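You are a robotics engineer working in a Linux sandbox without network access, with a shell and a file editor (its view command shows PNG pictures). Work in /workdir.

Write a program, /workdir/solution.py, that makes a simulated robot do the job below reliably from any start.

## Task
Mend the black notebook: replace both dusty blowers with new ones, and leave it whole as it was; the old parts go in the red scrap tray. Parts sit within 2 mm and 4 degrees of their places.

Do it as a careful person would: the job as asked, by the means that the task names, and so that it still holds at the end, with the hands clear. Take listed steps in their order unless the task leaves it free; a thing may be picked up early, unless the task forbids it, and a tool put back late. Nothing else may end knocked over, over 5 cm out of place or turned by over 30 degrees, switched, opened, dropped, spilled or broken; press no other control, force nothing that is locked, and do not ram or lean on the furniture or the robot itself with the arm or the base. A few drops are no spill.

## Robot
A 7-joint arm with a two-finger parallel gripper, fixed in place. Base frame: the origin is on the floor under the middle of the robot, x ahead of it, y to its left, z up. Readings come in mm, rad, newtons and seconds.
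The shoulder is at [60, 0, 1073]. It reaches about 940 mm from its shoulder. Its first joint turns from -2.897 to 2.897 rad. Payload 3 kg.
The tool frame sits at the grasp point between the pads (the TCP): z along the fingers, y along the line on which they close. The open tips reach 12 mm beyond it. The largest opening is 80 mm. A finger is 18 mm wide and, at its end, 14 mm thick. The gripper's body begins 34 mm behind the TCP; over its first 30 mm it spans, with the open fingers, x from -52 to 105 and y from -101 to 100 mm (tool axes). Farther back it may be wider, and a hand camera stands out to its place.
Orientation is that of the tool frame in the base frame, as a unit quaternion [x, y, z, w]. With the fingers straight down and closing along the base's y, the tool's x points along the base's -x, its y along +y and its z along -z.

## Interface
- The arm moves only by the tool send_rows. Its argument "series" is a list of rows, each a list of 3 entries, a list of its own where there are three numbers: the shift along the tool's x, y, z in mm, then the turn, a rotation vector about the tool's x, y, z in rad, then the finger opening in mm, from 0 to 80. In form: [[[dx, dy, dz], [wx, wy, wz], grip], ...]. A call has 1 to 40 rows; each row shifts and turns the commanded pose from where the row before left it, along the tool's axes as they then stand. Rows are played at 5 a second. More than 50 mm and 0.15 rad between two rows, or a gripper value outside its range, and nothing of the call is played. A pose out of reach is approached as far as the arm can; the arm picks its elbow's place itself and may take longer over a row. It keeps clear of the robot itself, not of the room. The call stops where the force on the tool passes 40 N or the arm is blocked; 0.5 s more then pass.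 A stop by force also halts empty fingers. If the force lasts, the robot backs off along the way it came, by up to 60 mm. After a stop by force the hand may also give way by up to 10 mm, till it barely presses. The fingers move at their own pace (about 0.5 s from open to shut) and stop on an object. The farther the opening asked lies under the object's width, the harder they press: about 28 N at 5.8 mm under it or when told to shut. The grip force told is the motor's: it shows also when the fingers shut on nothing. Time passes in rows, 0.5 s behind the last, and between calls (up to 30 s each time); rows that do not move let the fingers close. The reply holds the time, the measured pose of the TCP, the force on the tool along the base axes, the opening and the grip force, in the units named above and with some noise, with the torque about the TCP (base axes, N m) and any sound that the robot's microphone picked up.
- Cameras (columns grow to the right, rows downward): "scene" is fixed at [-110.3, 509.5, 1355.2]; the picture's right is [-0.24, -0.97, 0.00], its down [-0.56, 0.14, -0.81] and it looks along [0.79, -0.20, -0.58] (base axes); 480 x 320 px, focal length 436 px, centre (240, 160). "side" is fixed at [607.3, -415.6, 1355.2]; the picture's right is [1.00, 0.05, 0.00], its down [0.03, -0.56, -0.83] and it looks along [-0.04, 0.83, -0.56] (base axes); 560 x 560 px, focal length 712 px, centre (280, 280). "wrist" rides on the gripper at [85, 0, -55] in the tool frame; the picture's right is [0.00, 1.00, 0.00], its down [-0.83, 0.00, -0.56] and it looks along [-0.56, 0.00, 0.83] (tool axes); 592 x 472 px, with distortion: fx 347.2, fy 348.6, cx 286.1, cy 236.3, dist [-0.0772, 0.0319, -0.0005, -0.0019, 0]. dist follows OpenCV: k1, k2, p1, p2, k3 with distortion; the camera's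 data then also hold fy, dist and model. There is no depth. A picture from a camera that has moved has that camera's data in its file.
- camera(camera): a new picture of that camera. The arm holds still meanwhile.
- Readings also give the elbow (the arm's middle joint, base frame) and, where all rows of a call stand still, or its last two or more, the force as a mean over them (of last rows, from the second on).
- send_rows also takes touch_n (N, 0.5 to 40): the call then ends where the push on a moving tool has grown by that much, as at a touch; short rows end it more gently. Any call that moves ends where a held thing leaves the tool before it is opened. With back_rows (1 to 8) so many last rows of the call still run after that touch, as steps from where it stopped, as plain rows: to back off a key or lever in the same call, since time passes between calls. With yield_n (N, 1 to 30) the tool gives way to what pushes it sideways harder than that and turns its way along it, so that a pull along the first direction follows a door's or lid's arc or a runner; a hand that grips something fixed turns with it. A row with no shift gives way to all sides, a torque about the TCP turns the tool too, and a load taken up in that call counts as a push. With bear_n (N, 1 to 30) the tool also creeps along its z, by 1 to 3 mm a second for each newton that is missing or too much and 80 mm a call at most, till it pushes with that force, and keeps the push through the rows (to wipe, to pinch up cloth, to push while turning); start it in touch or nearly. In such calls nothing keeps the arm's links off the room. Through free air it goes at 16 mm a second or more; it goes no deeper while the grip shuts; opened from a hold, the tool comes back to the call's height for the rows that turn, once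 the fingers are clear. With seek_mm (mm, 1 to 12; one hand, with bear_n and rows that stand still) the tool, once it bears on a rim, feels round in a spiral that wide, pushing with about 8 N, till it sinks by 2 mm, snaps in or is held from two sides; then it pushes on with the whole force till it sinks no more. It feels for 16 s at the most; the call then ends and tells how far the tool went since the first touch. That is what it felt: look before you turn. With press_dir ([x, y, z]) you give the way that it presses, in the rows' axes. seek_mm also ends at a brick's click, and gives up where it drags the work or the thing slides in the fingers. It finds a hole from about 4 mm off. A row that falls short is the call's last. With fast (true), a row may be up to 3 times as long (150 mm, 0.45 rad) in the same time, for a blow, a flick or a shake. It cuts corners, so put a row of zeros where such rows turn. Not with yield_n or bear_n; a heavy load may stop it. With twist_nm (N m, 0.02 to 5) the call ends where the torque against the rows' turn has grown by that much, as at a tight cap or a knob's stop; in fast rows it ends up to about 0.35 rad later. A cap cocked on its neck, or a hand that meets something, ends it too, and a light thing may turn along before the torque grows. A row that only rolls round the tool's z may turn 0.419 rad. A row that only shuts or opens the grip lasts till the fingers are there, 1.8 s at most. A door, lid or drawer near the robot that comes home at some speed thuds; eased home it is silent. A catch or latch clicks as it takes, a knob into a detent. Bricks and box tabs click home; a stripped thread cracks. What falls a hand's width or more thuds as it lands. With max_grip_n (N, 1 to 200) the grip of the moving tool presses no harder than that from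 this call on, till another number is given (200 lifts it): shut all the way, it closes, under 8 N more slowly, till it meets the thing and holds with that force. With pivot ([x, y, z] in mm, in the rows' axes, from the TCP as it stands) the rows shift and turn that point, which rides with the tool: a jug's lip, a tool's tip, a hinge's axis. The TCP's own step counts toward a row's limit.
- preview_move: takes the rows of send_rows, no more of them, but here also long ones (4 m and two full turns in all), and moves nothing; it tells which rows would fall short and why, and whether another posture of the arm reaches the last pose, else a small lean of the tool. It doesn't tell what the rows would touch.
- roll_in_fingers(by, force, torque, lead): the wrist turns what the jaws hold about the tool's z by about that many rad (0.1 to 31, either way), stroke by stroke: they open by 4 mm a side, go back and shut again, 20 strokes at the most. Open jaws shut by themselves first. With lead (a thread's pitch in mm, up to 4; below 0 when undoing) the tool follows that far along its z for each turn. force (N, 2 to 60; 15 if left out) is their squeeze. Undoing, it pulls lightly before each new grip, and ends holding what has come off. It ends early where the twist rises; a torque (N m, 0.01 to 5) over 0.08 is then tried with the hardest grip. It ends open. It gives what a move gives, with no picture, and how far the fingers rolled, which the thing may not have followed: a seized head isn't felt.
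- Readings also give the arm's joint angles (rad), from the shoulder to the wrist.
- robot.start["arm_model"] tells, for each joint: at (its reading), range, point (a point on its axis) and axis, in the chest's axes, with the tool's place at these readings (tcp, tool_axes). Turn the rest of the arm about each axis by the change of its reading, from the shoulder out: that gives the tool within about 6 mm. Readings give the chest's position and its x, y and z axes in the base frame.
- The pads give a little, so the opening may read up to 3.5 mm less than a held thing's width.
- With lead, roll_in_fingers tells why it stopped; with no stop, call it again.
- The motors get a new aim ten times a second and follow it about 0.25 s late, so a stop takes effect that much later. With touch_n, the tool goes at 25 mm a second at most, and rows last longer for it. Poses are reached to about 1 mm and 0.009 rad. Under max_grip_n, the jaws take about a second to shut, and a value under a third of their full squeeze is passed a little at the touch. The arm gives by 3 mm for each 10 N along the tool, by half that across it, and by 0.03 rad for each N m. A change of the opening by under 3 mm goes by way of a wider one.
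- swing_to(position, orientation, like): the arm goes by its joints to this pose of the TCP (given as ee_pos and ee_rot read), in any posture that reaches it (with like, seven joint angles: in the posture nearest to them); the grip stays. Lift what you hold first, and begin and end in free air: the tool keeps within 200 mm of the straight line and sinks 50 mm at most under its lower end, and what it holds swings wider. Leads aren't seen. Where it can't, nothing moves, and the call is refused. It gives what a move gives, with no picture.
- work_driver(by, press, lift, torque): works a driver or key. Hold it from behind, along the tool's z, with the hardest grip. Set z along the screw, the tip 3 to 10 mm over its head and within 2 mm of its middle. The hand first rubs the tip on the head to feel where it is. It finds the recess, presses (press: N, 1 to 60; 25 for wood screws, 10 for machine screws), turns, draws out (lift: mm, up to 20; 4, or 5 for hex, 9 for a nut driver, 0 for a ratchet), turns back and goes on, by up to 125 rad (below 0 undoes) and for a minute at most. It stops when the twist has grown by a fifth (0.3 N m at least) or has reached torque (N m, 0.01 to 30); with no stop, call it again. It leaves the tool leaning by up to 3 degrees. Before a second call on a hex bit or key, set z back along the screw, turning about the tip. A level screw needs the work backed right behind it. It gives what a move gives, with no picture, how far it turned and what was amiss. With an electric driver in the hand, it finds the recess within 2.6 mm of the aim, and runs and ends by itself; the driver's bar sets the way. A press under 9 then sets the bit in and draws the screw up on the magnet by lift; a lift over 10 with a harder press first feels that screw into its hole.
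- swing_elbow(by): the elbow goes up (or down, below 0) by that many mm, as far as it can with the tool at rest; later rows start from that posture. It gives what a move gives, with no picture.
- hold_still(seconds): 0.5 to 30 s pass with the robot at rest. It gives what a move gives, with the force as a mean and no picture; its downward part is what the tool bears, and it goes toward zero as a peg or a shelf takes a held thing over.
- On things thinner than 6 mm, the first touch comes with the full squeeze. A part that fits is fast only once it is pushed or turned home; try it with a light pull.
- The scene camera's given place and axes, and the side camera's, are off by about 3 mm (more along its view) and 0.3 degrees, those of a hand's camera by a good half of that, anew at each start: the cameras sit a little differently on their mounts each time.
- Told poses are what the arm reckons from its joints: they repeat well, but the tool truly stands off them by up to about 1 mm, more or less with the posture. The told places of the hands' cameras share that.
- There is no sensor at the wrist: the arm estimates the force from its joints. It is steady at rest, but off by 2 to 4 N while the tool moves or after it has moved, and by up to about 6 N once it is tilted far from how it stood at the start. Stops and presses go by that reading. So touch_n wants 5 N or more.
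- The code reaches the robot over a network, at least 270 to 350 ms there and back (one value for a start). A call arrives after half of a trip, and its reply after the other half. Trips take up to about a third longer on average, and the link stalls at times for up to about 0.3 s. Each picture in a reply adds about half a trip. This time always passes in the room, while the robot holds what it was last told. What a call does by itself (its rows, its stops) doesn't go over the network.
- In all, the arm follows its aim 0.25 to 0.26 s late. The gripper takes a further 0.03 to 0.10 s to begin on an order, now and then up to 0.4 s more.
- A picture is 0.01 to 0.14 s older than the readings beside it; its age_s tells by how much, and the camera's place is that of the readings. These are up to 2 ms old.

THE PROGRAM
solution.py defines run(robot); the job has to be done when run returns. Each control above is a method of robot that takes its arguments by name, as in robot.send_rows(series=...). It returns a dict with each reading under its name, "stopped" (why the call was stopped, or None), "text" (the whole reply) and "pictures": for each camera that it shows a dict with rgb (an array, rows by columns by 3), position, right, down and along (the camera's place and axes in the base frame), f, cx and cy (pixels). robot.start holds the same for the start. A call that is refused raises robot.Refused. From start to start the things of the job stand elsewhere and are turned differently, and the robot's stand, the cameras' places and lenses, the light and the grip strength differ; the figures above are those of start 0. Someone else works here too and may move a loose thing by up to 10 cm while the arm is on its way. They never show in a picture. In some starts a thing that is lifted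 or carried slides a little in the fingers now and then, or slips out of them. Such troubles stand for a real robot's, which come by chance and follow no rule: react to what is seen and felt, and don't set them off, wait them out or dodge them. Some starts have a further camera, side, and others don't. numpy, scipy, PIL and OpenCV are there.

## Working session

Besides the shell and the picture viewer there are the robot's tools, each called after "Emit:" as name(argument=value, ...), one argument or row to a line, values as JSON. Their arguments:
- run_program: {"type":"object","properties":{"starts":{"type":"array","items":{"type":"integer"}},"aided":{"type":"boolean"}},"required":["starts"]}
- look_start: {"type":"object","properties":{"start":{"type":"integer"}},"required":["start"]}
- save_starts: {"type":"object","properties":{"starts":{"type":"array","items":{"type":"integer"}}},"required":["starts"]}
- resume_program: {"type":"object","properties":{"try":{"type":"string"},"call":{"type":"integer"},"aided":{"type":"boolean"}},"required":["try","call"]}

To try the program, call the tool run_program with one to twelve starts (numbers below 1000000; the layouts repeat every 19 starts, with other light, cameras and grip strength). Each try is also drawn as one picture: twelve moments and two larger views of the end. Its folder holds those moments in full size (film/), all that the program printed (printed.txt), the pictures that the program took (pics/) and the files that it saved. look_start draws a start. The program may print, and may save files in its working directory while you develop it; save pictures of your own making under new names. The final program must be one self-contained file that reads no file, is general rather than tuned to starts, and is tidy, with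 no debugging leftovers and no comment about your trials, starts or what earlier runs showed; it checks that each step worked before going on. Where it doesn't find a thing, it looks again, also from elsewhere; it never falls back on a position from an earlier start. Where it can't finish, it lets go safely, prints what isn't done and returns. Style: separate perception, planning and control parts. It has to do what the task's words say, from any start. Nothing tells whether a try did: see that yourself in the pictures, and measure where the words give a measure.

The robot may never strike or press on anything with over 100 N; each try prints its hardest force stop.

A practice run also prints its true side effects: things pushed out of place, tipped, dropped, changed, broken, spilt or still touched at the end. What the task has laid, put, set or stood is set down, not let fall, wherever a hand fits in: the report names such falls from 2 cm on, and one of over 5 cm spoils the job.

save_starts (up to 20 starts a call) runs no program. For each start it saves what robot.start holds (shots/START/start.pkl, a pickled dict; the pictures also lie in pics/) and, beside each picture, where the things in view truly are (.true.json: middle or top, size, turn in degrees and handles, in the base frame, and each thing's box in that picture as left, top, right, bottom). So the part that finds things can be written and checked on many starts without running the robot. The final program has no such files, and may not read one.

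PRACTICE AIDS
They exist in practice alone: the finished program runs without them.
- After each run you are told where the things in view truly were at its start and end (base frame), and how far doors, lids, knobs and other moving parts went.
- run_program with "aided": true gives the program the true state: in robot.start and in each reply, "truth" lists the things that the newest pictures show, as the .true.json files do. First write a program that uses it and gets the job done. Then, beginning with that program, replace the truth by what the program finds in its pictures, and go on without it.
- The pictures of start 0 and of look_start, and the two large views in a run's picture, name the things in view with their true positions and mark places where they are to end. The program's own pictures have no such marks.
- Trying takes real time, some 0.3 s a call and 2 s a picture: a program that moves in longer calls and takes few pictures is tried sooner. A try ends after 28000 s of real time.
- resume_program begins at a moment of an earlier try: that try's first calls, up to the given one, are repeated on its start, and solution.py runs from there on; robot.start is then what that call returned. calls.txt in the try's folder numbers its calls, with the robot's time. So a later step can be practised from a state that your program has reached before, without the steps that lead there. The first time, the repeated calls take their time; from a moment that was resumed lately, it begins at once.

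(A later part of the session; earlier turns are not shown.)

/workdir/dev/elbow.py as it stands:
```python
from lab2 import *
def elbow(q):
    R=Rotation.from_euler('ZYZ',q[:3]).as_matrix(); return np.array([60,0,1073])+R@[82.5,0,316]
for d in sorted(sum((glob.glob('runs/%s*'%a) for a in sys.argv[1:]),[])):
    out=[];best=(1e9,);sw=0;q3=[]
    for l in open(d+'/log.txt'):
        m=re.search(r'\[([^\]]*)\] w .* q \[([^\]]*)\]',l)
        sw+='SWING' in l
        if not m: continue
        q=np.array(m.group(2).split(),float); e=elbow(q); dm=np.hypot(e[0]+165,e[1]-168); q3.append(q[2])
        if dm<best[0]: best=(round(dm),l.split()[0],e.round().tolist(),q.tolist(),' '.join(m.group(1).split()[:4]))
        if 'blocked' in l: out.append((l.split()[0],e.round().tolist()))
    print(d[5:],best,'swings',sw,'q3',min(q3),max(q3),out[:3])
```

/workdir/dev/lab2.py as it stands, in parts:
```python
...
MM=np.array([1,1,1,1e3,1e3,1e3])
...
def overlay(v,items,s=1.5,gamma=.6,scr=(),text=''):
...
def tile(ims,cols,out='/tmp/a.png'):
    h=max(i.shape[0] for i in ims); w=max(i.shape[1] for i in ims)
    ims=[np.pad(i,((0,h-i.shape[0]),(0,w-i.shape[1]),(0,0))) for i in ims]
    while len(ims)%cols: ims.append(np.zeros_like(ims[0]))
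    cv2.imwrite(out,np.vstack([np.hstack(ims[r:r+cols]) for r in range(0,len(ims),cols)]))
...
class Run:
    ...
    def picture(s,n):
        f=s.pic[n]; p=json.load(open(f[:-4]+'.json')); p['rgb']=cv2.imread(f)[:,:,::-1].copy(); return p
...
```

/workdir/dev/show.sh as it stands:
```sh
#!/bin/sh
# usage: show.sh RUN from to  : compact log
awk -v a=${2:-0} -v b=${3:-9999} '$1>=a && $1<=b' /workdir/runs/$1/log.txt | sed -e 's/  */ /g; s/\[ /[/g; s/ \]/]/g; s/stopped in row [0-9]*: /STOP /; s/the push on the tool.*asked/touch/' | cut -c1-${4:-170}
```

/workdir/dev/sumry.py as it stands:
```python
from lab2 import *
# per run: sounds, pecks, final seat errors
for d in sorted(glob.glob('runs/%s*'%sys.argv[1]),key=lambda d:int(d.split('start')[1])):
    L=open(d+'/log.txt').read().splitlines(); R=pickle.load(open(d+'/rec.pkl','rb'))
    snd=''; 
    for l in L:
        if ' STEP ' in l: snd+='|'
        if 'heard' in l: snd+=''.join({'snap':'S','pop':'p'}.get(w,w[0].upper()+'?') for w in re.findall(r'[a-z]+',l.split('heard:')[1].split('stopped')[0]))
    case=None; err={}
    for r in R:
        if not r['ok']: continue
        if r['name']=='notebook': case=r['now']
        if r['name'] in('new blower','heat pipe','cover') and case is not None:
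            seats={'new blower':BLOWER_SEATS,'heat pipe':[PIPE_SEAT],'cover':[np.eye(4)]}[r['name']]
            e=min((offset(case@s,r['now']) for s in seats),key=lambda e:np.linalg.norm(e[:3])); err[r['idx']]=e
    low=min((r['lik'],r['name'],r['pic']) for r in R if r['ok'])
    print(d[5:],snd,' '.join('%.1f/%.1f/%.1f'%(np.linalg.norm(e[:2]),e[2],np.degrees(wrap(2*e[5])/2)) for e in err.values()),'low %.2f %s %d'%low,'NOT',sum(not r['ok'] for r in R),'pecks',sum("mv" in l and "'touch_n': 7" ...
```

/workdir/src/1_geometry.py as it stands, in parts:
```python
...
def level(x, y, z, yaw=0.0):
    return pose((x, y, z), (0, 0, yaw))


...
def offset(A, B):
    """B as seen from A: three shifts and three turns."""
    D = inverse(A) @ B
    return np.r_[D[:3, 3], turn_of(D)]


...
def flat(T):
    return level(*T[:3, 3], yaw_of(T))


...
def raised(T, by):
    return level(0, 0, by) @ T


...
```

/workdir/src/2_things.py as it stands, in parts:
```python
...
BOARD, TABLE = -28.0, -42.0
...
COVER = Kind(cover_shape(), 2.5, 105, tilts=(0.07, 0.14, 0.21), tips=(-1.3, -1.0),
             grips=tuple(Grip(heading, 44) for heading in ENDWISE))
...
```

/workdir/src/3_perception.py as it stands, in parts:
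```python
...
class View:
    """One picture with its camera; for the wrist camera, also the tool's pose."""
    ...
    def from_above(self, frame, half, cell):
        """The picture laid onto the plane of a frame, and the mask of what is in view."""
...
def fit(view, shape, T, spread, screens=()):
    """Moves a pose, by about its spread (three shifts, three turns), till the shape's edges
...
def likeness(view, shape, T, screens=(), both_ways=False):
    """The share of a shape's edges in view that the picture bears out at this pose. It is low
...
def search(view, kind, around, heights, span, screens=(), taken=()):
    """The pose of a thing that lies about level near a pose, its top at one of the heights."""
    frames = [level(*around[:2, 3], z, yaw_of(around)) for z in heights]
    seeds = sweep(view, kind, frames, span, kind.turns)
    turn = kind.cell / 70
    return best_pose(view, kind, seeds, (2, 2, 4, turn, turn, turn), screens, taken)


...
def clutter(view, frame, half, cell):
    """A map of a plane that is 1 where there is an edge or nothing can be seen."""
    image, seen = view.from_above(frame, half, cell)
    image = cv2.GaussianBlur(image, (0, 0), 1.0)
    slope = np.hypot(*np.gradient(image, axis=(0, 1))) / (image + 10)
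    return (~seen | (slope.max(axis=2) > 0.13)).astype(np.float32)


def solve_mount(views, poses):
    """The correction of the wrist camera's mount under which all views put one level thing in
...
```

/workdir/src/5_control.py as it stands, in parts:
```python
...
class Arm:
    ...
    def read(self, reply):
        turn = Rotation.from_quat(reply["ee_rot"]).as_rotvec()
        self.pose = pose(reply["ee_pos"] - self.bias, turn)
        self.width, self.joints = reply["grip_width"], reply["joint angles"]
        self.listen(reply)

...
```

Emit:
run_program(
  starts=[29,23,32,18,12,8,3,1],
)

```text
start 29: the program ran to its end; ended at 413 s after 206 calls; force stops 0; side effects: none; picture: runs/026_start29/film.png
truly, at the start (base frame, mm): new blower middle [370.0, 555.0, 744.0], turned 0.0 degrees; new blower middle [470.0, 555.0, 744.0], turned 0.0 degrees; bottom cover middle [130.0, 495.0, 765.0], turned 0.0 degrees; scrap top [420.0, 420.0, 738.0], turned 0.0 degrees; black notebook middle [130.0, 498.0, 748.0], turned 0.0 degrees
truly, at the end (base frame, mm): new blower middle [32.0, 536.0, 750.0], turned 0.0 degrees; new blower middle [228.0, 536.0, 750.0], turned 0.0 degrees; bottom cover middle [130.0, 494.0, 765.0], turned 0.0 degrees; dusty blower middle [377.0, 418.0, 743.0], turned 0.0 degrees; dusty blower middle [462.0, 420.0, 743.0], turned 0.0 degrees; scrap top [420.0, 420.0, 738.0], turned 0.0 degrees; red scrap tray middle [420.0, 420.0, 746.0], turned 0.0 degrees; blue work board middle [245.0, 485.0, 729.0], turned 0.0 degrees; solid state drive middle [700.0, 470.0, 727.0], turned -2.0 degrees; black notebook middle [130.0, 497.0, 748.0], turned 0.0 degrees; laptop battery middle [740.0, 380.0, 728.0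], turned 1.0 degrees; computer mouse middle [409.0, 754.0, 741.0], turned -4.0 degrees
truly, parts that move: laptop lid turns from 0 (shut) to 130 (open) degrees: -0 at the start, -0 to -0 on the way, -0 at the end
setbacks ['108 a part slipped out of the fingers', '155 the heat pipe was not where it had been']

start 23: the program ran to its end; ended at 400 s after 210 calls; force stops 0; side effects: none; picture: runs/026_start23/film.png
truly, at the start (base frame, mm): new blower middle [420.0, 605.0, 744.0], turned 0.0 degrees; new blower middle [520.0, 605.0, 744.0], turned 0.0 degrees; bottom cover middle [180.0, 545.0, 765.0], turned 0.0 degrees; scrap top [470.0, 470.0, 738.0], turned 0.0 degrees; red scrap tray middle [470.0, 470.0, 746.0], turned 0.0 degrees
truly, at the end (base frame, mm): new blower middle [82.0, 586.0, 750.0], turned 0.0 degrees; new blower middle [278.0, 586.0, 750.0], turned 0.0 degrees; bottom cover middle [180.0, 544.0, 765.0], turned 0.0 degrees; dusty blower middle [428.0, 470.0, 743.0], turned 0.0 degrees; dusty blower middle [511.0, 470.0, 743.0], turned 0.0 degrees; scrap top [470.0, 470.0, 738.0], turned 0.0 degrees; red scrap tray middle [470.0, 470.0, 746.0], turned 0.0 degrees; blue work board middle [295.0, 535.0, 729.0], turned 0.0 degrees; solid state drive middle [750.0, 520.0, 727.0], turned -2.0 degrees; black notebook middle [180.0, 547.0, 748.0], turned 0.0 degrees; laptop battery middle [790.0, 430.0, 728.0], turned 1.0 degrees; computer mouse middle [459.0, 804.0, 741.0], turned -4.0 degrees
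truly, parts that move: laptop lid turns from 0 (shut) to 130 (open) degrees: -0 at the start, -0 to -0 on the way, -0 at the end
setbacks ['147 the heat pipe was not where it had been', '158 a part slipped out of the fingers']

start 32: the program ran to its end; ended at 390 s after 198 calls; force stops 0; side effects: none; picture: runs/026_start32/film.png
truly, at the start (base frame, mm): new blower middle [370.0, 555.0, 744.0], turned 0.0 degrees; new blower middle [470.0, 555.0, 744.0], turned 0.0 degrees; bottom cover middle [130.0, 495.0, 765.0], turned 0.0 degrees; scrap top [420.0, 420.0, 738.0], turned 0.0 degrees; black notebook middle [130.0, 498.0, 748.0], turned 0.0 degrees; blue work board middle [245.0, 485.0, 729.0], turned 0.0 degrees; notebook leaflet middle [117.0, 778.0, 857.0], turned -3.0 degrees
truly, at the end (base frame, mm): new blower middle [32.0, 537.0, 750.0], turned 0.0 degrees; new blower middle [228.0, 536.0, 750.0], turned 0.0 degrees; bottom cover middle [130.0, 494.0, 765.0], turned 0.0 degrees; dusty blower middle [375.0, 421.0, 743.0], turned 0.0 degrees; dusty blower middle [462.0, 421.0, 743.0], turned 0.0 degrees; scrap top [420.0, 420.0, 738.0], turned 0.0 degrees; red scrap tray middle [420.0, 420.0, 746.0], turned 0.0 degrees; blue work board middle [245.0, 485.0, 729.0], turned 0.0 degrees; solid state drive middle [700.0, 470.0, 727.0], turned -2.0 degrees; black notebook middle [130.0, 497.0, 748.0], turned 0.0 degrees; laptop battery middle [740.0, 380.0, 728.0], turned 1.0 degrees; computer mouse middle [409.0, 754.0, 741.0], turned -4.0 degrees
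truly, parts that move: laptop lid turns from 0 (shut) to 130 (open) degrees: -0 at the start, -0 to -0 on the way, -0 at the end
setbacks ['147 the heat pipe was not where it had been']

start 18: the program ran to its end; ended at 381 s after 195 calls; force stops 0; side effects: none; picture: runs/026_start18/film.png
truly, at the start (base frame, mm): new blower middle [370.0, 605.0, 744.0], turned 0.0 degrees; new blower middle [470.0, 605.0, 744.0], turned 0.0 degrees; bottom cover middle [130.0, 545.0, 765.0], turned 0.0 degrees; scrap top [420.0, 470.0, 738.0], turned 0.0 degrees; black notebook middle [130.0, 548.0, 748.0], turned 0.0 degrees; blue work board middle [245.0, 535.0, 729.0], turned 0.0 degrees; red scrap tray middle [420.0, 470.0, 746.0], turned 0.0 degrees; notebook leaflet middle [140.0, 822.0, 857.0], turned -1.0 degrees
truly, at the end (base frame, mm): new blower middle [32.0, 587.0, 750.0], turned 0.0 degrees; new blower middle [228.0, 587.0, 750.0], turned 0.0 degrees; bottom cover middle [130.0, 545.0, 765.0], turned 0.0 degrees; dusty blower middle [377.0, 470.0, 743.0], turned 0.0 degrees; dusty blower middle [462.0, 470.0, 743.0], turned 0.0 degrees; scrap top [420.0, 470.0, 738.0], turned 0.0 degrees; red scrap tray middle [420.0, 470.0, 746.0], turned 0.0 degrees; blue work board middle [245.0, 535.0, 729.0], turned 0.0 degrees; solid state drive middle [700.0, 520.0, 727.0], turned -2.0 degrees; black notebook middle [130.0, 548.0, 748.0], turned 0.0 degrees; laptop battery middle [740.0, 430.0, 728.0], turned 1.0 degrees; computer mouse middle [409.0, 804.0, 741.0], turned -4.0 degrees
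truly, parts that move: laptop lid turns from 0 (shut) to 130 (open) degrees: -0 at the start, -0 to -0 on the way, -0 at the end
setbacks ['144 the heat pipe was not where it had been']

start 12: the program ran to its end; ended at 412 s after 212 calls; force stops 0; side effects: none; picture: runs/026_start12/film.png
truly, at the start (base frame, mm): new blower middle [370.0, 655.0, 744.0], turned 0.0 degrees; new blower middle [470.0, 655.0, 744.0], turned 0.0 degrees; bottom cover middle [130.0, 595.0, 765.0], turned 0.0 degrees; scrap top [420.0, 520.0, 738.0], turned 0.0 degrees; blue work board middle [245.0, 585.0, 729.0], turned 0.0 degrees; red scrap tray middle [420.0, 520.0, 746.0], turned 0.0 degrees; black notebook middle [130.0, 598.0, 748.0], turned 0.0 degrees
truly, at the end (base frame, mm): new blower middle [32.0, 637.0, 750.0], turned 0.0 degrees; new blower middle [228.0, 637.0, 750.0], turned 0.0 degrees; bottom cover middle [130.0, 595.0, 765.0], turned 0.0 degrees; dusty blower middle [378.0, 521.0, 743.0], turned 0.0 degrees; dusty blower middle [462.0, 520.0, 743.0], turned 0.0 degrees; scrap top [420.0, 520.0, 738.0], turned 0.0 degrees; red scrap tray middle [420.0, 520.0, 746.0], turned 0.0 degrees; blue work board middle [245.0, 585.0, 729.0], turned 0.0 degrees; solid state drive middle [700.0, 570.0, 727.0], turned -2.0 degrees; black notebook middle [130.0, 598.0, 748.0], turned 0.0 degrees; laptop battery middle [740.0, 480.0, 728.0], turned 1.0 degrees; computer mouse middle [409.0, 854.0, 741.0], turned -4.0 degrees
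truly, parts that move: laptop lid turns from 0 (shut) to 130 (open) degrees: -0 at the start, -0 to -0 on the way, -0 at the end
setbacks ['37 a part slipped out of the fingers', '160 the heat pipe was not where it had been']

start 8: the program ran to its end; ended at 387 s after 202 calls; force stops 0; side effects: none; picture: runs/026_start8/film.png
truly, at the start (base frame, mm): new blower middle [505.0, -270.0, 744.0], turned -90.0 degrees; new blower middle [505.0, -370.0, 744.0], turned -90.0 degrees; bottom cover middle [445.0, -30.0, 765.0], turned -90.0 degrees; scrap top [370.0, -320.0, 738.0], turned -90.0 degrees; red scrap tray middle [370.0, -320.0, 746.0], turned -90.0 degrees; laptop battery middle [330.0, -640.0, 728.0], turned -89.0 degrees; solid state drive middle [420.0, -600.0, 727.0], turned -92.0 degrees; blue parts tray middle [375.0, -710.0, 729.0], turned -90.0 degrees; solid state drive middle [420.0, -715.0, 727.0], turned -87.0 degrees
truly, at the end (base frame, mm): new blower middle [487.0, 68.0, 750.0], turned -90.0 degrees; new blower middle [487.0, -128.0, 750.0], turned -90.0 degrees; bottom cover middle [445.0, -30.0, 765.0], turned -90.0 degrees; dusty blower middle [371.0, -278.0, 743.0], turned -90.0 degrees; dusty blower middle [370.0, -363.0, 743.0], turned -90.0 degrees; scrap top [370.0, -320.0, 738.0], turned -90.0 degrees; red scrap tray middle [370.0, -320.0, 746.0], turned -90.0 degrees; blue work board middle [435.0, -145.0, 729.0], turned -90.0 degrees; solid state drive middle [420.0, -600.0, 727.0], turned -92.0 degrees; black notebook middle [448.0, -30.0, 748.0], turned -90.0 degrees; laptop battery middle [330.0, -640.0, 728.0], turned -89.0 degrees; computer mouse middle [704.0, -309.0, 741.0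], turned -94.0 degrees
truly, parts that move: laptop lid turns from 0 (shut) to 130 (open) degrees: -0 at the start, -0 to -0 on the way, -0 at the end
setbacks ['151 the heat pipe was not where it had been']

start 3: the program ran to its end; ended at 378 s after 193 calls; force stops 0; side effects: none; picture: runs/026_start3/film.png
truly, at the start (base frame, mm): new blower middle [583.0, 202.0, 744.0], turned -45.0 degrees; new blower middle [654.0, 131.0, 744.0], turned -45.0 degrees; bottom cover middle [371.0, 329.0, 765.0], turned -45.0 degrees; scrap top [523.0, 71.0, 738.0], turned -45.0 degrees; blue work board middle [445.0, 241.0, 729.0], turned -45.0 degrees; black notebook middle [373.0, 331.0, 748.0], turned -45.0 degrees; red scrap tray middle [523.0, 71.0, 746.0], turned -45.0 degrees; notebook leaflet middle [550.0, 509.0, 857.0], turned -45.0 degrees
truly, at the end (base frame, mm): new blower middle [330.0, 426.0, 750.0], turned -45.0 degrees; new blower middle [469.0, 288.0, 750.0], turned -45.0 degrees; bottom cover middle [370.0, 327.0, 765.0], turned -45.0 degrees; dusty blower middle [493.0, 102.0, 743.0], turned -45.0 degrees; dusty blower middle [551.0, 40.0, 743.0], turned -45.0 degrees; scrap top [523.0, 71.0, 738.0], turned -45.0 degrees; red scrap tray middle [523.0, 71.0, 746.0], turned -45.0 degrees; blue work board middle [445.0, 241.0, 729.0], turned -45.0 degrees; solid state drive middle [757.0, -92.0, 727.0], turned -47.0 degrees; black notebook middle [372.0, 329.0, 748.0], turned -45.0 degrees; laptop battery middle [721.0, -184.0, 728.0], turned -44.0 degrees; computer mouse middle [752.0, 315.0, 741.0], turned -49.0 degrees
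truly, parts that move: laptop lid turns from 0 (shut) to 130 (open) degrees: -0 at the start, -0 to -0 on the way, -0 at the end
setbacks ['142 the heat pipe was not where it had been']

start 1: the program ran to its end; ended at 457 s after 228 calls; force stops 0; side effects: none; picture: runs/026_start1/film.png
truly, at the start (base frame, mm): new blower middle [470.0, 655.0, 744.0], turned 0.0 degrees; new blower middle [570.0, 655.0, 744.0], turned 0.0 degrees; bottom cover middle [230.0, 595.0, 765.0], turned 0.0 degrees; scrap top [520.0, 520.0, 738.0], turned 0.0 degrees; black notebook middle [230.0, 598.0, 748.0], turned 0.0 degrees
truly, at the end (base frame, mm): new blower middle [132.0, 635.0, 750.0], turned 0.0 degrees; new blower middle [328.0, 635.0, 750.0], turned 0.0 degrees; bottom cover middle [230.0, 593.0, 765.0], turned 0.0 degrees; dusty blower middle [475.0, 520.0, 743.0], turned 0.0 degrees; dusty blower middle [563.0, 521.0, 743.0], turned 1.0 degrees; scrap top [520.0, 520.0, 738.0], turned 0.0 degrees; red scrap tray middle [520.0, 520.0, 746.0], turned 0.0 degrees; blue work board middle [345.0, 585.0, 729.0], turned 0.0 degrees; solid state drive middle [800.0, 570.0, 727.0], turned -2.0 degrees; black notebook middle [230.0, 596.0, 748.0], turned 0.0 degrees; laptop battery middle [840.0, 480.0, 728.0], turned 1.0 degrees; computer mouse middle [509.0, 854.0, 741.0], turned -4.0 degrees
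setbacks ['12 the views of the cover do not agree', '177 the heat pipe was not where it had been']
```

```bash
cd /workdir; grep -h "SHOVED" runs/026*/log.txt | sed 's/  */ /g'; python3 dev/elbow.py 026; python3 dev/sumry.py 026; dev/show.sh 026_start1 0 26 150; dev/show.sh 026_start29 170 190 150
```

```text
 79 SHOVED heat pipe [-290.1 -7.2 -27.4 -90.6 3.7]
 80 SHOVED heat pipe [-280.1 10.1 -27.6 -99.7 3.7]
 64 SHOVED heat pipe [-305.9 -40.3 -28.3 -87.7 0.9]
 67 SHOVED heat pipe [-262.6 10.1 -28.9 -97.3 6.5]
 63 SHOVED heat pipe [-292.4 -13.3 -27.6 -98.7 3.6]
 62 SHOVED heat pipe [-303.5 -4.9 -26.9 -91.4 2.5]
 67 SHOVED heat pipe [-301.4 -79.7 -28.5 -88.8 0.9]
 66 SHOVED heat pipe [-294.3 -13.6 -27. -82.9 3.3]
026_start1 (165, '57', [-1.0, 189.0, 1333.0], [1.8, 0.4, 0.2], '-389.4 -69.6 78.6 -90.2') swings 1 q3 -0.0 0.9 []
026_start12 (65, '56', [-111.0, 204.0, 1262.0], [2.3, 0.7, -0.1], '-390.2 -69. -11.7 -90.2') swings 1 q3 -0.5 0.9 []
026_start18 (101, '38', [-82.0, 226.0, 1262.0], [2.1, 0.7, 0.1], '-389.1 -69.5 -25.7 -89.9') swings 0 q3 -0.3 0.6 []
026_start23 (56, '36', [-110.0, 178.0, 1288.0], [2.4, 0.6, -0.2], '-389.7 -69.7 2.1 -89.4') swings 1 q3 -0.4 1.2 []
026_start29 (94, '61', [-78.0, 204.0, 1287.0], [2.2, 0.6, -0.1], '-291.3 -13.4 -7.9 -98.6') swings 0 q3 -0.2 0.7 []
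026_start3 (223, '53', [45.0, 245.0, 1288.0], [1.7, 0.6, -0.2], '-302.9 -5.7 2.8 -91.3') swings 0 q3 -0.3 0.6 []
026_start32 (76, '39', [-89.0, 167.0, 1311.0], [2.3, 0.5, -0.0], '-390.5 -70.2 0.7 -90.1') swings 1 q3 -0.2 0.7 []
026_start8 (118, '1', [-49.0, 144.0, 1345.0], [-0.7, -0.8, 0.5], '385.5 -51.6 1049.6 171.1') swings 1 q3 -0.6 0.7 []
026_start1 |||p||p|p|p|S|S|S|S| 0.2/-0.2/0.1 0.4/-0.8/0.4 0.3/-0.6/0.3 0.1/-0.2/0.0 low 0.72 scrap tray 107 NOT 2 pecks 13
026_start3 |||p||p|p|p|S|S|S|S| 0.4/-0.3/0.0 0.4/-0.7/0.4 0.2/-0.8/-0.0 0.3/-0.1/0.1 low 0.68 cover 183 NOT 2 pecks 12
026_start8 |||p||p|p|p|S|S|S|S| 0.2/-0.0/0.1 0.7/-1.0/0.3 0.3/-0.3/-0.1 0.5/-0.4/-0.0 low 0.74 cover 188 NOT 2 pecks 12
026_start12 |||p||p|p|p|S|S|S|S| 0.1/-0.0/-0.2 0.1/-0.6/-0.0 0.2/-0.8/0.0 0.3/-0.3/0.0 low 0.74 cover 19 NOT 2 pecks 13
026_start18 |||p||p|p|p|S|S|S|S| 0.2/-0.2/-0.1 0.5/-0.4/-0.2 0.3/-0.7/-0.1 0.0/-0.1/-0.0 low 0.73 cover 181 NOT 2 pecks 12
026_start23 |||p||p|p|p|S|S|S|S| 0.1/-0.1/0.2 0.5/-1.1/0.3 0.4/-0.5/-0.4 0.0/-0.4/0.1 low 0.70 cover 18 NOT 2 pecks 13
026_start29 |||p||p|p|p|S|S|S|S| 0.2/-0.2/-0.1 0.3/-0.4/0.5 0.8/-0.2/0.2 0.5/-0.4/0.2 low 0.76 cover 196 NOT 2 pecks 13
026_start32 |||p||p|p|p|S|S|S|S| 0.2/0.0/-0.0 0.3/-0.8/0.1 0.4/-0.5/0.2 0.1/-0.1/0.1 low 0.75 heat pipe 59 NOT 2 pecks 12
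 0 STEP find_notebook t=0
 1 mv 10 [246.8 523.8 1049.7 -109.5 0.1] w 80.0 F [0.7 -2.6 3.] q [0.9 0. 0.4] 
 3 mv 4 [-0.9 -19.8 140. -89.8 0.] w 80.0 F [-1.2 -0.8 4.] q [0.9 0.4 0.4] 
 5 mv 3 [80.6 -19.9 100. -89.8 0.3] w 80.0 F [-0.7 -0.6 2.8] q [0.9 0.5 0.3] 
 7 mv 4 [-79.9 -19.8 99.3 -89.9 0.2] w 80.0 F [-0.2 -0.6 4.3] q [1.1 0.4 0.4] 
 9 mv 13 [-39.6 0.7 99.6 179.9 0.2] w 80.0 F [-0.7 -0.6 2.8] q [1.3 0.5 0.1] 
 11 mv 25 [40.5 0.1 99.2 -0.1 0.4] w 80.0 F [-1.1 -2.6 3.2] q [0.7 0.6 0.6] 
 12 CALIB misfit 2.57 [-3.6 0.8 0.9 2.1 -1. -3.]
 12 SETBACK the views of the cover do not agree
 13 mv 5 [41.1 -0.2 288.1 -0.5 0.4] w 80.0 F [-0.5 -2.2 2.4] q [0.6 0.4 0.8] 
 14 mv 15 [20.3 -72.9 288.4 -110. 0.3] w 80.0 F [-1.2 -1.3 1.8] q [0.6 0.1 0.6] 
 16 mv 4 [0.6 -19.3 140.4 -89.9 0.3] w 80.0 F [-0.5 -1.9 1.7] q [0.7 0.4 0.6] 
 18 mv 3 [80.2 -19.8 100.5 -89.9 0.3] w 80.0 F [-0.3 -0.8 2.6] q [0.7 0.6 0.5] 
 20 mv 4 [-79.8 -19.5 100.3 -90.1 0.2] w 80.0 F [-0.7 -1.1 2.9] q [0.9 0.5 0.6] 
 22 mv 13 [-39.4 0.9 100.7 180. 0.3] w 80.0 F [0. -1.6 2.8] q [1.1 0.5 0.3] 
 24 mv 25 [40.2 -0. 100.5 0.2 0.4] w 80.0 F [-1.6 -1.3 3.5] q [0.5 0.7 0.8] 
 25 mv 7 [-37.6 -218.7 229.8 0.2 0.4] w 80.0 F [-0.1 -1.1 4.3] q [0.3 -0.5 0.9] 
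 26 SWING [-36.1 -218.5 230. 0.1 0.2] q [0.9 -0.3 0.3 2.6 0.1 0.8 -2.] None
170 mv 3 {'max_grip_n': 12} [-0.4 40.8 8. 0. 0.3] w 34.0 F [0.7 1.1 0.] q [1.1 0.6 0.3] 
171 SEE heat pipe 0.90 [-0.4 40.7 4.6 -0.1 0.1] d [-0. -0.1 -0. -1.8 1.6 -0.1] 
171 SEE notebook 0.77 [-0. -1.1 0.3 0. 0.] d [-0. 0.2 0.3 0. 0. 0.4] 
172 mv 8 {'touch_n': 7} [-0. 40.9 0.2 0. 0.3] w 34.0 F [0.3 2.3 -2.5] q [1.2 0.6 0.2] heard: snap STOP the force on the tool changed by as much as was
173 mv 3 {'max_grip_n': 10} [-0. 40.9 0.2 0. 0.3] w 34.0 F [-0.2 2. -2.8] q [1.2 0.6 0.2] 
174 mv 3 {'max_grip_n': 3} [-0. 40.9 0.2 0. 0.3] w 34.0 F [-0.2 1.7 -2.7] q [1.2 0.6 0.2] 
175 mv 3 {'max_grip_n': 200} [-0. 41. 0.2 0. 0.3] w 41.0 F [-0.2 1.9 0.2] q [1.2 0.6 0.2] 
176 mv 3 [0.3 40.5 14.3 0. 0.3] w 41.0 F [-1. 3.4 -1.1] q [1.1 0.5 0.3] 
177 mv 2 [0.8 40.3 90.9 -0.1 0.2] w 41.0 F [-1.4 1.8 -1.6] q [1.1 0.4 0.4] 
178 SEE heat pipe 0.91 [-0.2 41. -3.6 -0.1 0.1] d [-0.2 0.3 -0.3 3.1 -0.4 -1.3] 
178 STEP fit_cover t=356
179 mv 13 [0.1 -30.3 174.8 -90. 0.2] w 79.9 F [-1.3 1.9 -2.2] q [1.1 -0. 0.3] 
180 SEE notebook 0.86 [0. -0.9 0.2 -0.1 0.] d [0. 0.2 -0.1 0. 0. -1.2] 
181 mv 13 [29.8 -1.1 90.8 0.3 0.1] w 79.9 F [0.5 0. 1.2] q [1. 0.3 0.3] 
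182 SEE notebook 0.87 [-0.1 -0.9 0.3 -0.1 0.] d [-0.1 -0. 0.1 0. 0. -0.2] 
182 PLAN cover lack 0.0 cost 0.55 from [-389.6 -71.1 -25.9 -89.9 0.] to [-0.1 -0.9 13.6 -0.1 0.] w44 0.0s
183 mv 13 [-388.3 -70.8 79.8 -89.9 0.1] w 51.0 F [-0.5 -1.5 0.7] q [1.9 0.4 0.3] 
184 SEE cover 0.91 [-389.6 -70.9 -39.2 -89.9 0.1] d [-0.1 0. -0. -0.4 0. -0.3] 
185 mv 9 {'touch_n': 12} [-388.4 -71.9 -1.9 -89.9 0.3] w 51.0 F [0. 0.5 -0.1] q [2. 0.6 0.2] 
186 SEE cover 0.81 [-389.7 -70.9 -39.3 -89.9 0.1] d [-0. -0.1 -0. 0.3 1.2 -0.1] 
187 mv 11 {'touch_n': 7} [-389.7 -71. -25.7 -89.9 0.3] w 51.0 F [-0.7 1.1 0.5] q [2. 0.6 0.2] 
188 mv 3 {'max_grip_n': 200} [-389.7 -71. -25.5 -89.9 0.3] w 43.5 F [-2.7 1. -0.8] q [2. 0.6 0.2] 
189 mv 4 [-389.1 -71.1 -17.3 -89.9 0.3] w 43.5 F [-0.5 0.2 -4.1] q [2. 0.6 0.2] 
190 SEE cover 0.80 [-390.1 -71.1 -31.1 -89.9 0.2] d [-0.3 -0.7 0.1 -1. 2. 1.7] 
```

```bash
cd /workdir; sed -n 40,100p dev/lab2.py; cat dev/v1.py; grep -h CALIB runs/0{15,19,21,23,26}*/log.txt | awk '{print $4}' | sort -n | tr '\n' ' '; ls runs/026_start29/pics | head -30 | tr '\n' ' '
```

```text
    for f in glob.glob('shots/%d/pics/*.true.json'%i):
        d=json.load(open(f)); d=d if isinstance(d,list) else d.get('things',d.get('truth'))
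        for t in d:
            if t['name']=='bottom cover': return level(*t['centre'][:2],762,np.radians(t['yaw']))
import json
class Run:
    def __init__(s,name):
        s.d='runs/'+name; s.R=pickle.load(open(s.d+'/rec.pkl','rb'))
        calls=[int(l.split()[0]) for l in open(s.d+'/calls.txt') if 'camera' in l]
        pics=sorted(glob.glob(s.d+'/pics/*_wrist.png'))[1:]
        moved={int(l.split()[0]) for l in open(s.d+'/log.txt') if re.match(r' *\d+  (mv|SWING \[)',l)}
        kinds=['camera' in l for l in open(s.d+'/calls.txt') if l.split()[0].isdigit()]; n=0; calls=[]
        for cam in kinds:
            n+=1
            while not cam and n not in moved and n<max(moved): n+=1
            if cam: calls.append(n)
        s.pic=dict(zip(calls,pics))
    def picture(s,n):
        f=s.pic[n]; p=json.load(open(f[:-4]+'.json')); p['rgb']=cv2.imread(f)[:,:,::-1].copy(); return p
    def view(s,r): return View(s.picture(r['pic']),r['mount'],r['width'])
    def at(s,n,name=''): return [r for r in s.R if r['pic']==n and name in r['name']]
KINDS={'notebook':CASE,'cover':COVER,'heat pipe':PIPE,'scrap tray':TRAY,'dusty blower':OLD_BLOWER,'new blower':NEW_BLOWER}
def bt(r,T):
    D=inverse(r['bench'])@T; return np.r_[D[:3,3],np.degrees(yaw_of(D)),np.degrees(tilt_of(D))].round(1)
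def show(run,n,name,s=1.3,T=None):
    r=run.at(n,name)[-1]; return overlay(run.view(r),[(KINDS[r['name']],r['now'] if T is None else T)],s=s,scr=r['screens'],text='%s %d %s %.2f'%(run.d[5:],n,r['name'],r['lik']))
from lab2 import *
r=Run('021_start23')
ns=sorted({x['pic'] for x in r.R if 'pipe' in x['name'] and x['pic']>285})[:8]; print(ns)
a=[show(r,n,'pipe',1.1) for n in (ns[0],ns[3],ns[4],ns[5])]
tile(a,2)
0.19 0.19 0.20 0.23 0.23 0.23 0.25 0.25 0.25 0.28 0.28 0.28 0.28 0.29 0.29 0.29 0.30 0.31 0.32 0.32 0.33 0.34 0.36 0.37 0.37 0.38 0.38 0.38 0.38 0.39 0.39 0.39 0.40 0.41 0.42 0.43 0.51 0.51 0.52 0.53 0.54 0.54 0.82 1.06 2.57 000_scene.json 000_scene.png 000_side.json 000_side.png 000_wrist.json 000_wrist.png 002_wrist.json 002_wrist.png 005_wrist.json 005_wrist.png 007_wrist.json 007_wrist.png 009_wrist.json 009_wrist.png 012_wrist.json 012_wrist.png 015_wrist.json 015_wrist.png 017_wrist.json 017_wrist.png 020_wrist.json 020_wrist.png 023_wrist.json 023_wrist.png 028_wrist.json 028_wrist.png 030_wrist.json 030_wrist.png 033_wrist.json 033_wrist.png 
```

```bash
cd /workdir; cat > dev/v3.py <<'EOF'
from lab2 import *
ims=[]
for name in sys.argv[1:]:
    r=Run(name); first=[x for x in r.R if x['what']=='find'][0]; n=max(k for k in r.pic if k<first['pic'])
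    v=View(r.picture(n),first['mount'],80); B=first['bench']
    fr=raised(B,TABLE); im,seen=v.from_above(fr,(700,200),2.0); c=clutter(v,fr,(700.,200.),5.0)
    im=np.clip(im,0,255).astype(np.uint8)[::-1,:351,::-1].copy(); cm=cv2.resize(c[::-1,:141],(351,201),interpolation=cv2.INTER_NEAREST)
    im2=im.copy(); im2[cm>0]=(0,0,255)
    ims+=[cv2.resize(v.rgb.astype(np.uint8)[:,:,::-1],(378,301)),cv2.resize(im,None,fx=1.5,fy=1.5),cv2.resize(im2,None,fx=1.5,fy=1.5)]
tile(ims,3)
EOF
python3 dev/v3.py 026_start29 026_start8 026_start3
```

```text
(no output)
```

View /tmp/a.png

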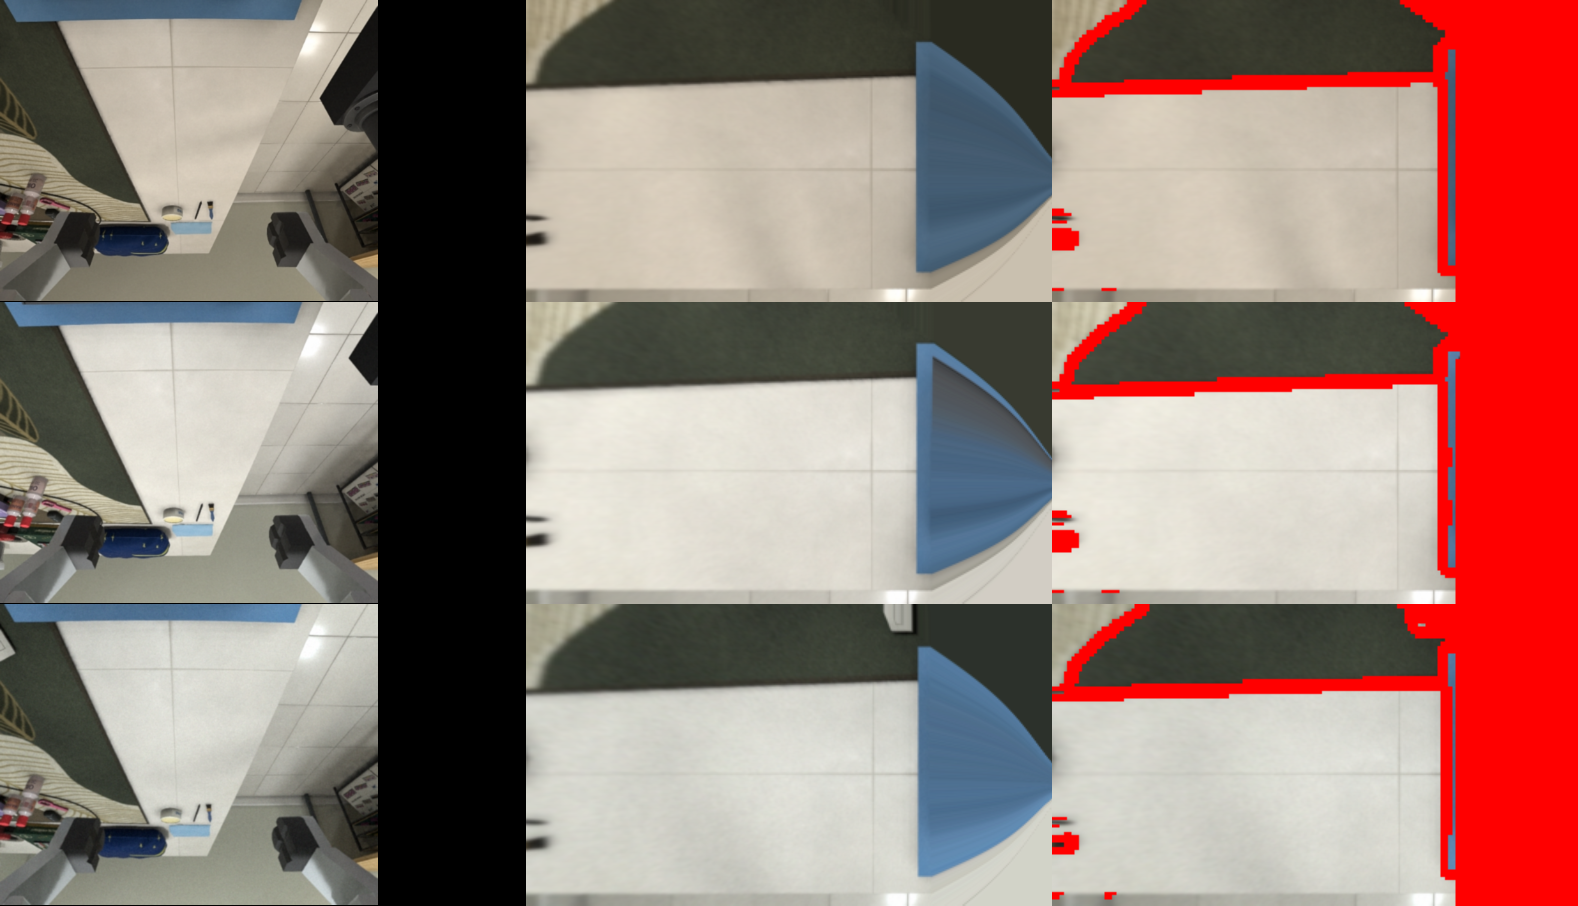

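```bash
cd /workdir; cat > dev/c1.py <<'EOF'
from lab2 import *
def calib_views(name):
    r=Run(name); L=open(r.d+'/log.txt').read().splitlines(); n=int([l for l in L if 'CALIB' in l][0].split()[0])
    ns=sorted(k for k in r.pic if k<=n); return r,ns
if __name__=='__main__':
    r,ns=calib_views(sys.argv[1]); print(ns)
    B=r.R[0]['bench']; vs=[View(r.picture(n),np.eye(4),80) for n in ns[-6:]]
    T=search(vs[0],COVER,B,np.arange(725,801,15),170); print('search',offset(B,T)*MM)
    T=flat(T); ims=[]; ps=[]
    if abs(offset(B,T)[5])>1: T=T@level(0,0,0,np.pi)
    for v in vs[1:]:
        T=fit(v,COVER.shape,flat(T),(4,4,4,.006,.006,.012)); ps.append(T); l=likeness(v,COVER.shape,T)
        T2=fit(v,COVER.shape,T,(2,2,2,.003,.003,.006))
        print(offset(B,T)*MM,'%.2f'%l,'|',offset(B,T2)*MM,'%.2f'%likeness(v,COVER.shape,T2)); ims.append(overlay(v,[(COVER,T)],s=.9))
    print(solve_mount(vs[1:],ps)[2]); tile(ims,3)
EOF
python3 dev/c1.py 026_start1; grep CALIB runs/026_start1/log.txt
```

```text
[2, 4, 6, 8, 10, 12]
search [-1.94  2.68 -0.57 -1.9   1.8   1.09]
[-2.3   1.48  0.2  -0.87  1.73  0.83] 0.94 | [-2.3   1.48  0.2  -0.89  1.75  0.83] 0.94
[-2.35  1.27  0.36  0.88  1.59  1.16] 0.95 | [-2.35  1.27  0.36  0.89  1.59  1.16] 0.95
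[-2.16  1.47  0.02  0.67  2.22  1.25] 0.91 | [-2.16  1.47  0.02  0.69  2.24  1.26] 0.91
[ 1.6   2.57 -0.12  0.35 -0.83  0.88] 0.91 | [ 1.6   2.57 -0.12  0.36 -0.83  0.88] 0.91
[ 5.75 -2.36  0.37 -1.01  2.36  0.6 ] 0.72 | [ 5.75 -2.36  0.37 -1.05  2.4   0.6 ] 0.72
2.57425908123264
 12 CALIB misfit 2.57 [-3.6  0.8  0.9  2.1 -1.  -3. ]
 28 CALIB misfit 0.29 [-2.  -1.1 -0.7  1.  -1.9 -0.1]
```

```bash
cd /workdir; cat > dev/c2.py <<'EOF'
from c1 import *
for d in sorted(sum((glob.glob('runs/%s*'%a) for a in sys.argv[1:]),[])):
    try: r,ns=calib_views(d[5:])
    except Exception as e: print(d,e); continue
    B=r.R[0]['bench']; vs=[View(r.picture(n),np.eye(4),80) for n in ns]
    k=next(i for i,v in enumerate(vs) if abs(offset(B,v.tool)[2]-140)<8); vs=vs[k:]
    out=[]
    for mode in (0,1):
        T=B@level(2,-2,3); ps=[]; ls=[]; t=time.process_time()
        for v in vs:
            if mode:
                S=search(v,COVER,T,[T[2,3]],14)
                if S is None: out.append('NONE'); S=T
                T=fit(v,COVER.shape,flat(S),(1,1,2,.006,.006,.006))
            else: T=fit(v,COVER.shape,flat(T),(4,4,4,.006,.006,.012))
            ps.append(T); ls.append(likeness(v,COVER.shape,T))
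        m,p,mis=solve_mount(vs,ps); out.append('%.2f lik %.2f %.1fs %s'%(mis,min(ls),time.process_time()-t,(offset(np.eye(4),m)*MM)[:3].round(1)))
    print(d[5:],len(vs),*out,flush=True)
EOF
python3 dev/c2.py 019 021 023 026 2>&1 | sed 's/  */ /g'
```

```text
019_start20 5 0.21 lik 0.82 0.5s [-1.1 0. 0. ] 0.21 lik 0.82 7.0s [-1.1 0. 0. ]
019_start21 5 0.28 lik 0.83 0.5s [ 0.7 -2.1 -1.4] 0.28 lik 0.83 7.1s [ 0.7 -2.1 -1.4]
019_start22 5 0.32 lik 0.84 0.6s [-0.7 -0.5 -0.3] 0.32 lik 0.84 7.4s [-0.7 -0.5 -0.3]
019_start27 5 0.39 lik 0.76 0.5s [-1.1 0.7 0.3] 0.39 lik 0.76 7.2s [-1.1 0.7 0.3]
019_start28 5 0.43 lik 0.78 0.6s [0.3 1. 0.9] 0.43 lik 0.78 7.3s [0.3 1. 0.9]
019_start33 5 0.28 lik 0.78 0.6s [-0.5 -0.2 -0.4] 0.28 lik 0.78 6.9s [-0.5 -0.2 -0.4]
019_start40 5 0.54 lik 0.84 0.5s [ 0.7 -0.6 -0.4] 0.54 lik 0.84 7.3s [ 0.7 -0.6 -0.4]
019_start8 5 0.38 lik 0.80 0.6s [-1.9 -0.3 -0.3] 0.38 lik 0.80 7.3s [-1.9 -0.3 -0.3]
021_start20 5 0.19 lik 0.81 0.6s [-1.1 0.1 -0.1] 0.19 lik 0.81 7.3s [-1.1 0.1 -0.1]
021_start22 5 0.25 lik 0.84 0.6s [-0.6 -0.5 -0.4] 0.25 lik 0.84 7.3s [-0.6 -0.5 -0.4]
021_start23 5 0.51 lik 0.78 0.6s [-0. -0.5 -0.4] 0.51 lik 0.78 7.6s [-0. -0.5 -0.4]
021_start27 5 0.41 lik 0.75 0.6s [-1. 0.6 0.3] 0.41 lik 0.75 7.3s [-1. 0.7 0.3]
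021_start29 5 0.34 lik 0.83 0.6s [-0.8 0.9 0.8] 0.34 lik 0.83 7.5s [-0.8 0.9 0.8]
021_start30 5 0.23 lik 0.70 0.5s [0.1 0.1 0.1] 0.23 lik 0.70 7.1s [0.1 0.1 0.1]
021_start31 5 0.82 lik 0.84 0.6s [ 0.6 -0.6 -0.6] 0.82 lik 0.84 6.9s [ 0.6 -0.6 -0.6]
021_start32 5 0.39 lik 0.84 0.5s [-2.4 0.9 0.3] 0.39 lik 0.84 7.2s [-2.4 0.9 0.3]
023_start11 5 0.38 lik 0.77 0.6s [-0.2 -0.5 -0.3] 0.38 lik 0.77 7.2s [-0.2 -0.5 -0.3]
023_start16 5 0.51 lik 0.84 0.6s [ 1.1 -1.6 -1.1] 0.51 lik 0.84 7.6s [ 1.1 -1.6 -1.1]
023_start20 5 0.19 lik 0.81 0.7s [-1. 0.1 -0.1] 0.19 lik 0.81 7.4s [-1. 0.1 -0.1]
023_start22 5 0.29 lik 0.84 0.5s [-0.6 -0.6 -0.3] 0.29 lik 0.84 7.5s [-0.6 -0.6 -0.3]
023_start23 5 0.42 lik 0.78 0.5s [ 0.1 -0.6 -0.2] 0.42 lik 0.78 7.0s [ 0.1 -0.6 -0.2]
023_start29 5 0.38 lik 0.83 0.5s [-0.9 1.1 0.7] 0.37 lik 0.83 7.4s [-0.9 1.1 0.7]
023_start30 5 0.39 lik 0.70 0.6s [0.2 0.1 0.1] 0.39 lik 0.70 7.5s [0.2 0.1 0.1]
023_start35 5 0.53 lik 0.80 0.6s [-0.1 1.1 1. ] 0.53 lik 0.80 7.2s [-0.1 1.1 1. ]
026_start1 5 2.57 lik 0.72 0.6s [-3.6 0.8 0.9] 0.37 lik 0.86 7.6s [-2.1 -1. -0.7]
026_start12 5 0.28 lik 0.82 0.5s [-0.5 -0.2 -0.3] 0.28 lik 0.82 7.5s [-0.5 -0.2 -0.3]
026_start18 5 0.23 lik 0.79 0.6s [ 0.9 -1.2 -0.7] 0.23 lik 0.80 7.3s [ 0.9 -1.2 -0.7]
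026_start23 5 0.54 lik 0.79 0.5s [ 0. -0.5 -0.3] 0.54 lik 0.79 7.3s [ 0. -0.5 -0.3]
026_start29 5 0.31 lik 0.83 0.6s [-0.7 1.1 0.7] 0.31 lik 0.83 7.2s [-0.7 1.1 0.7]
026_start3 5 1.06 lik 0.64 0.6s [-2.2 0.1 -0.5] 0.45 lik 0.72 7.3s [-3. 0.8 0.5]
026_start32 5 0.36 lik 0.84 0.6s [-2.5 0.8 0.4] 0.36 lik 0.85 7.5s [-2.5 0.8 0.4]
026_start8 5 0.37 lik 0.80 0.6s [-1.8 -0.3 -0.2] 0.37 lik 0.80 7.3s [-1.8 -0.3 -0.2]
```

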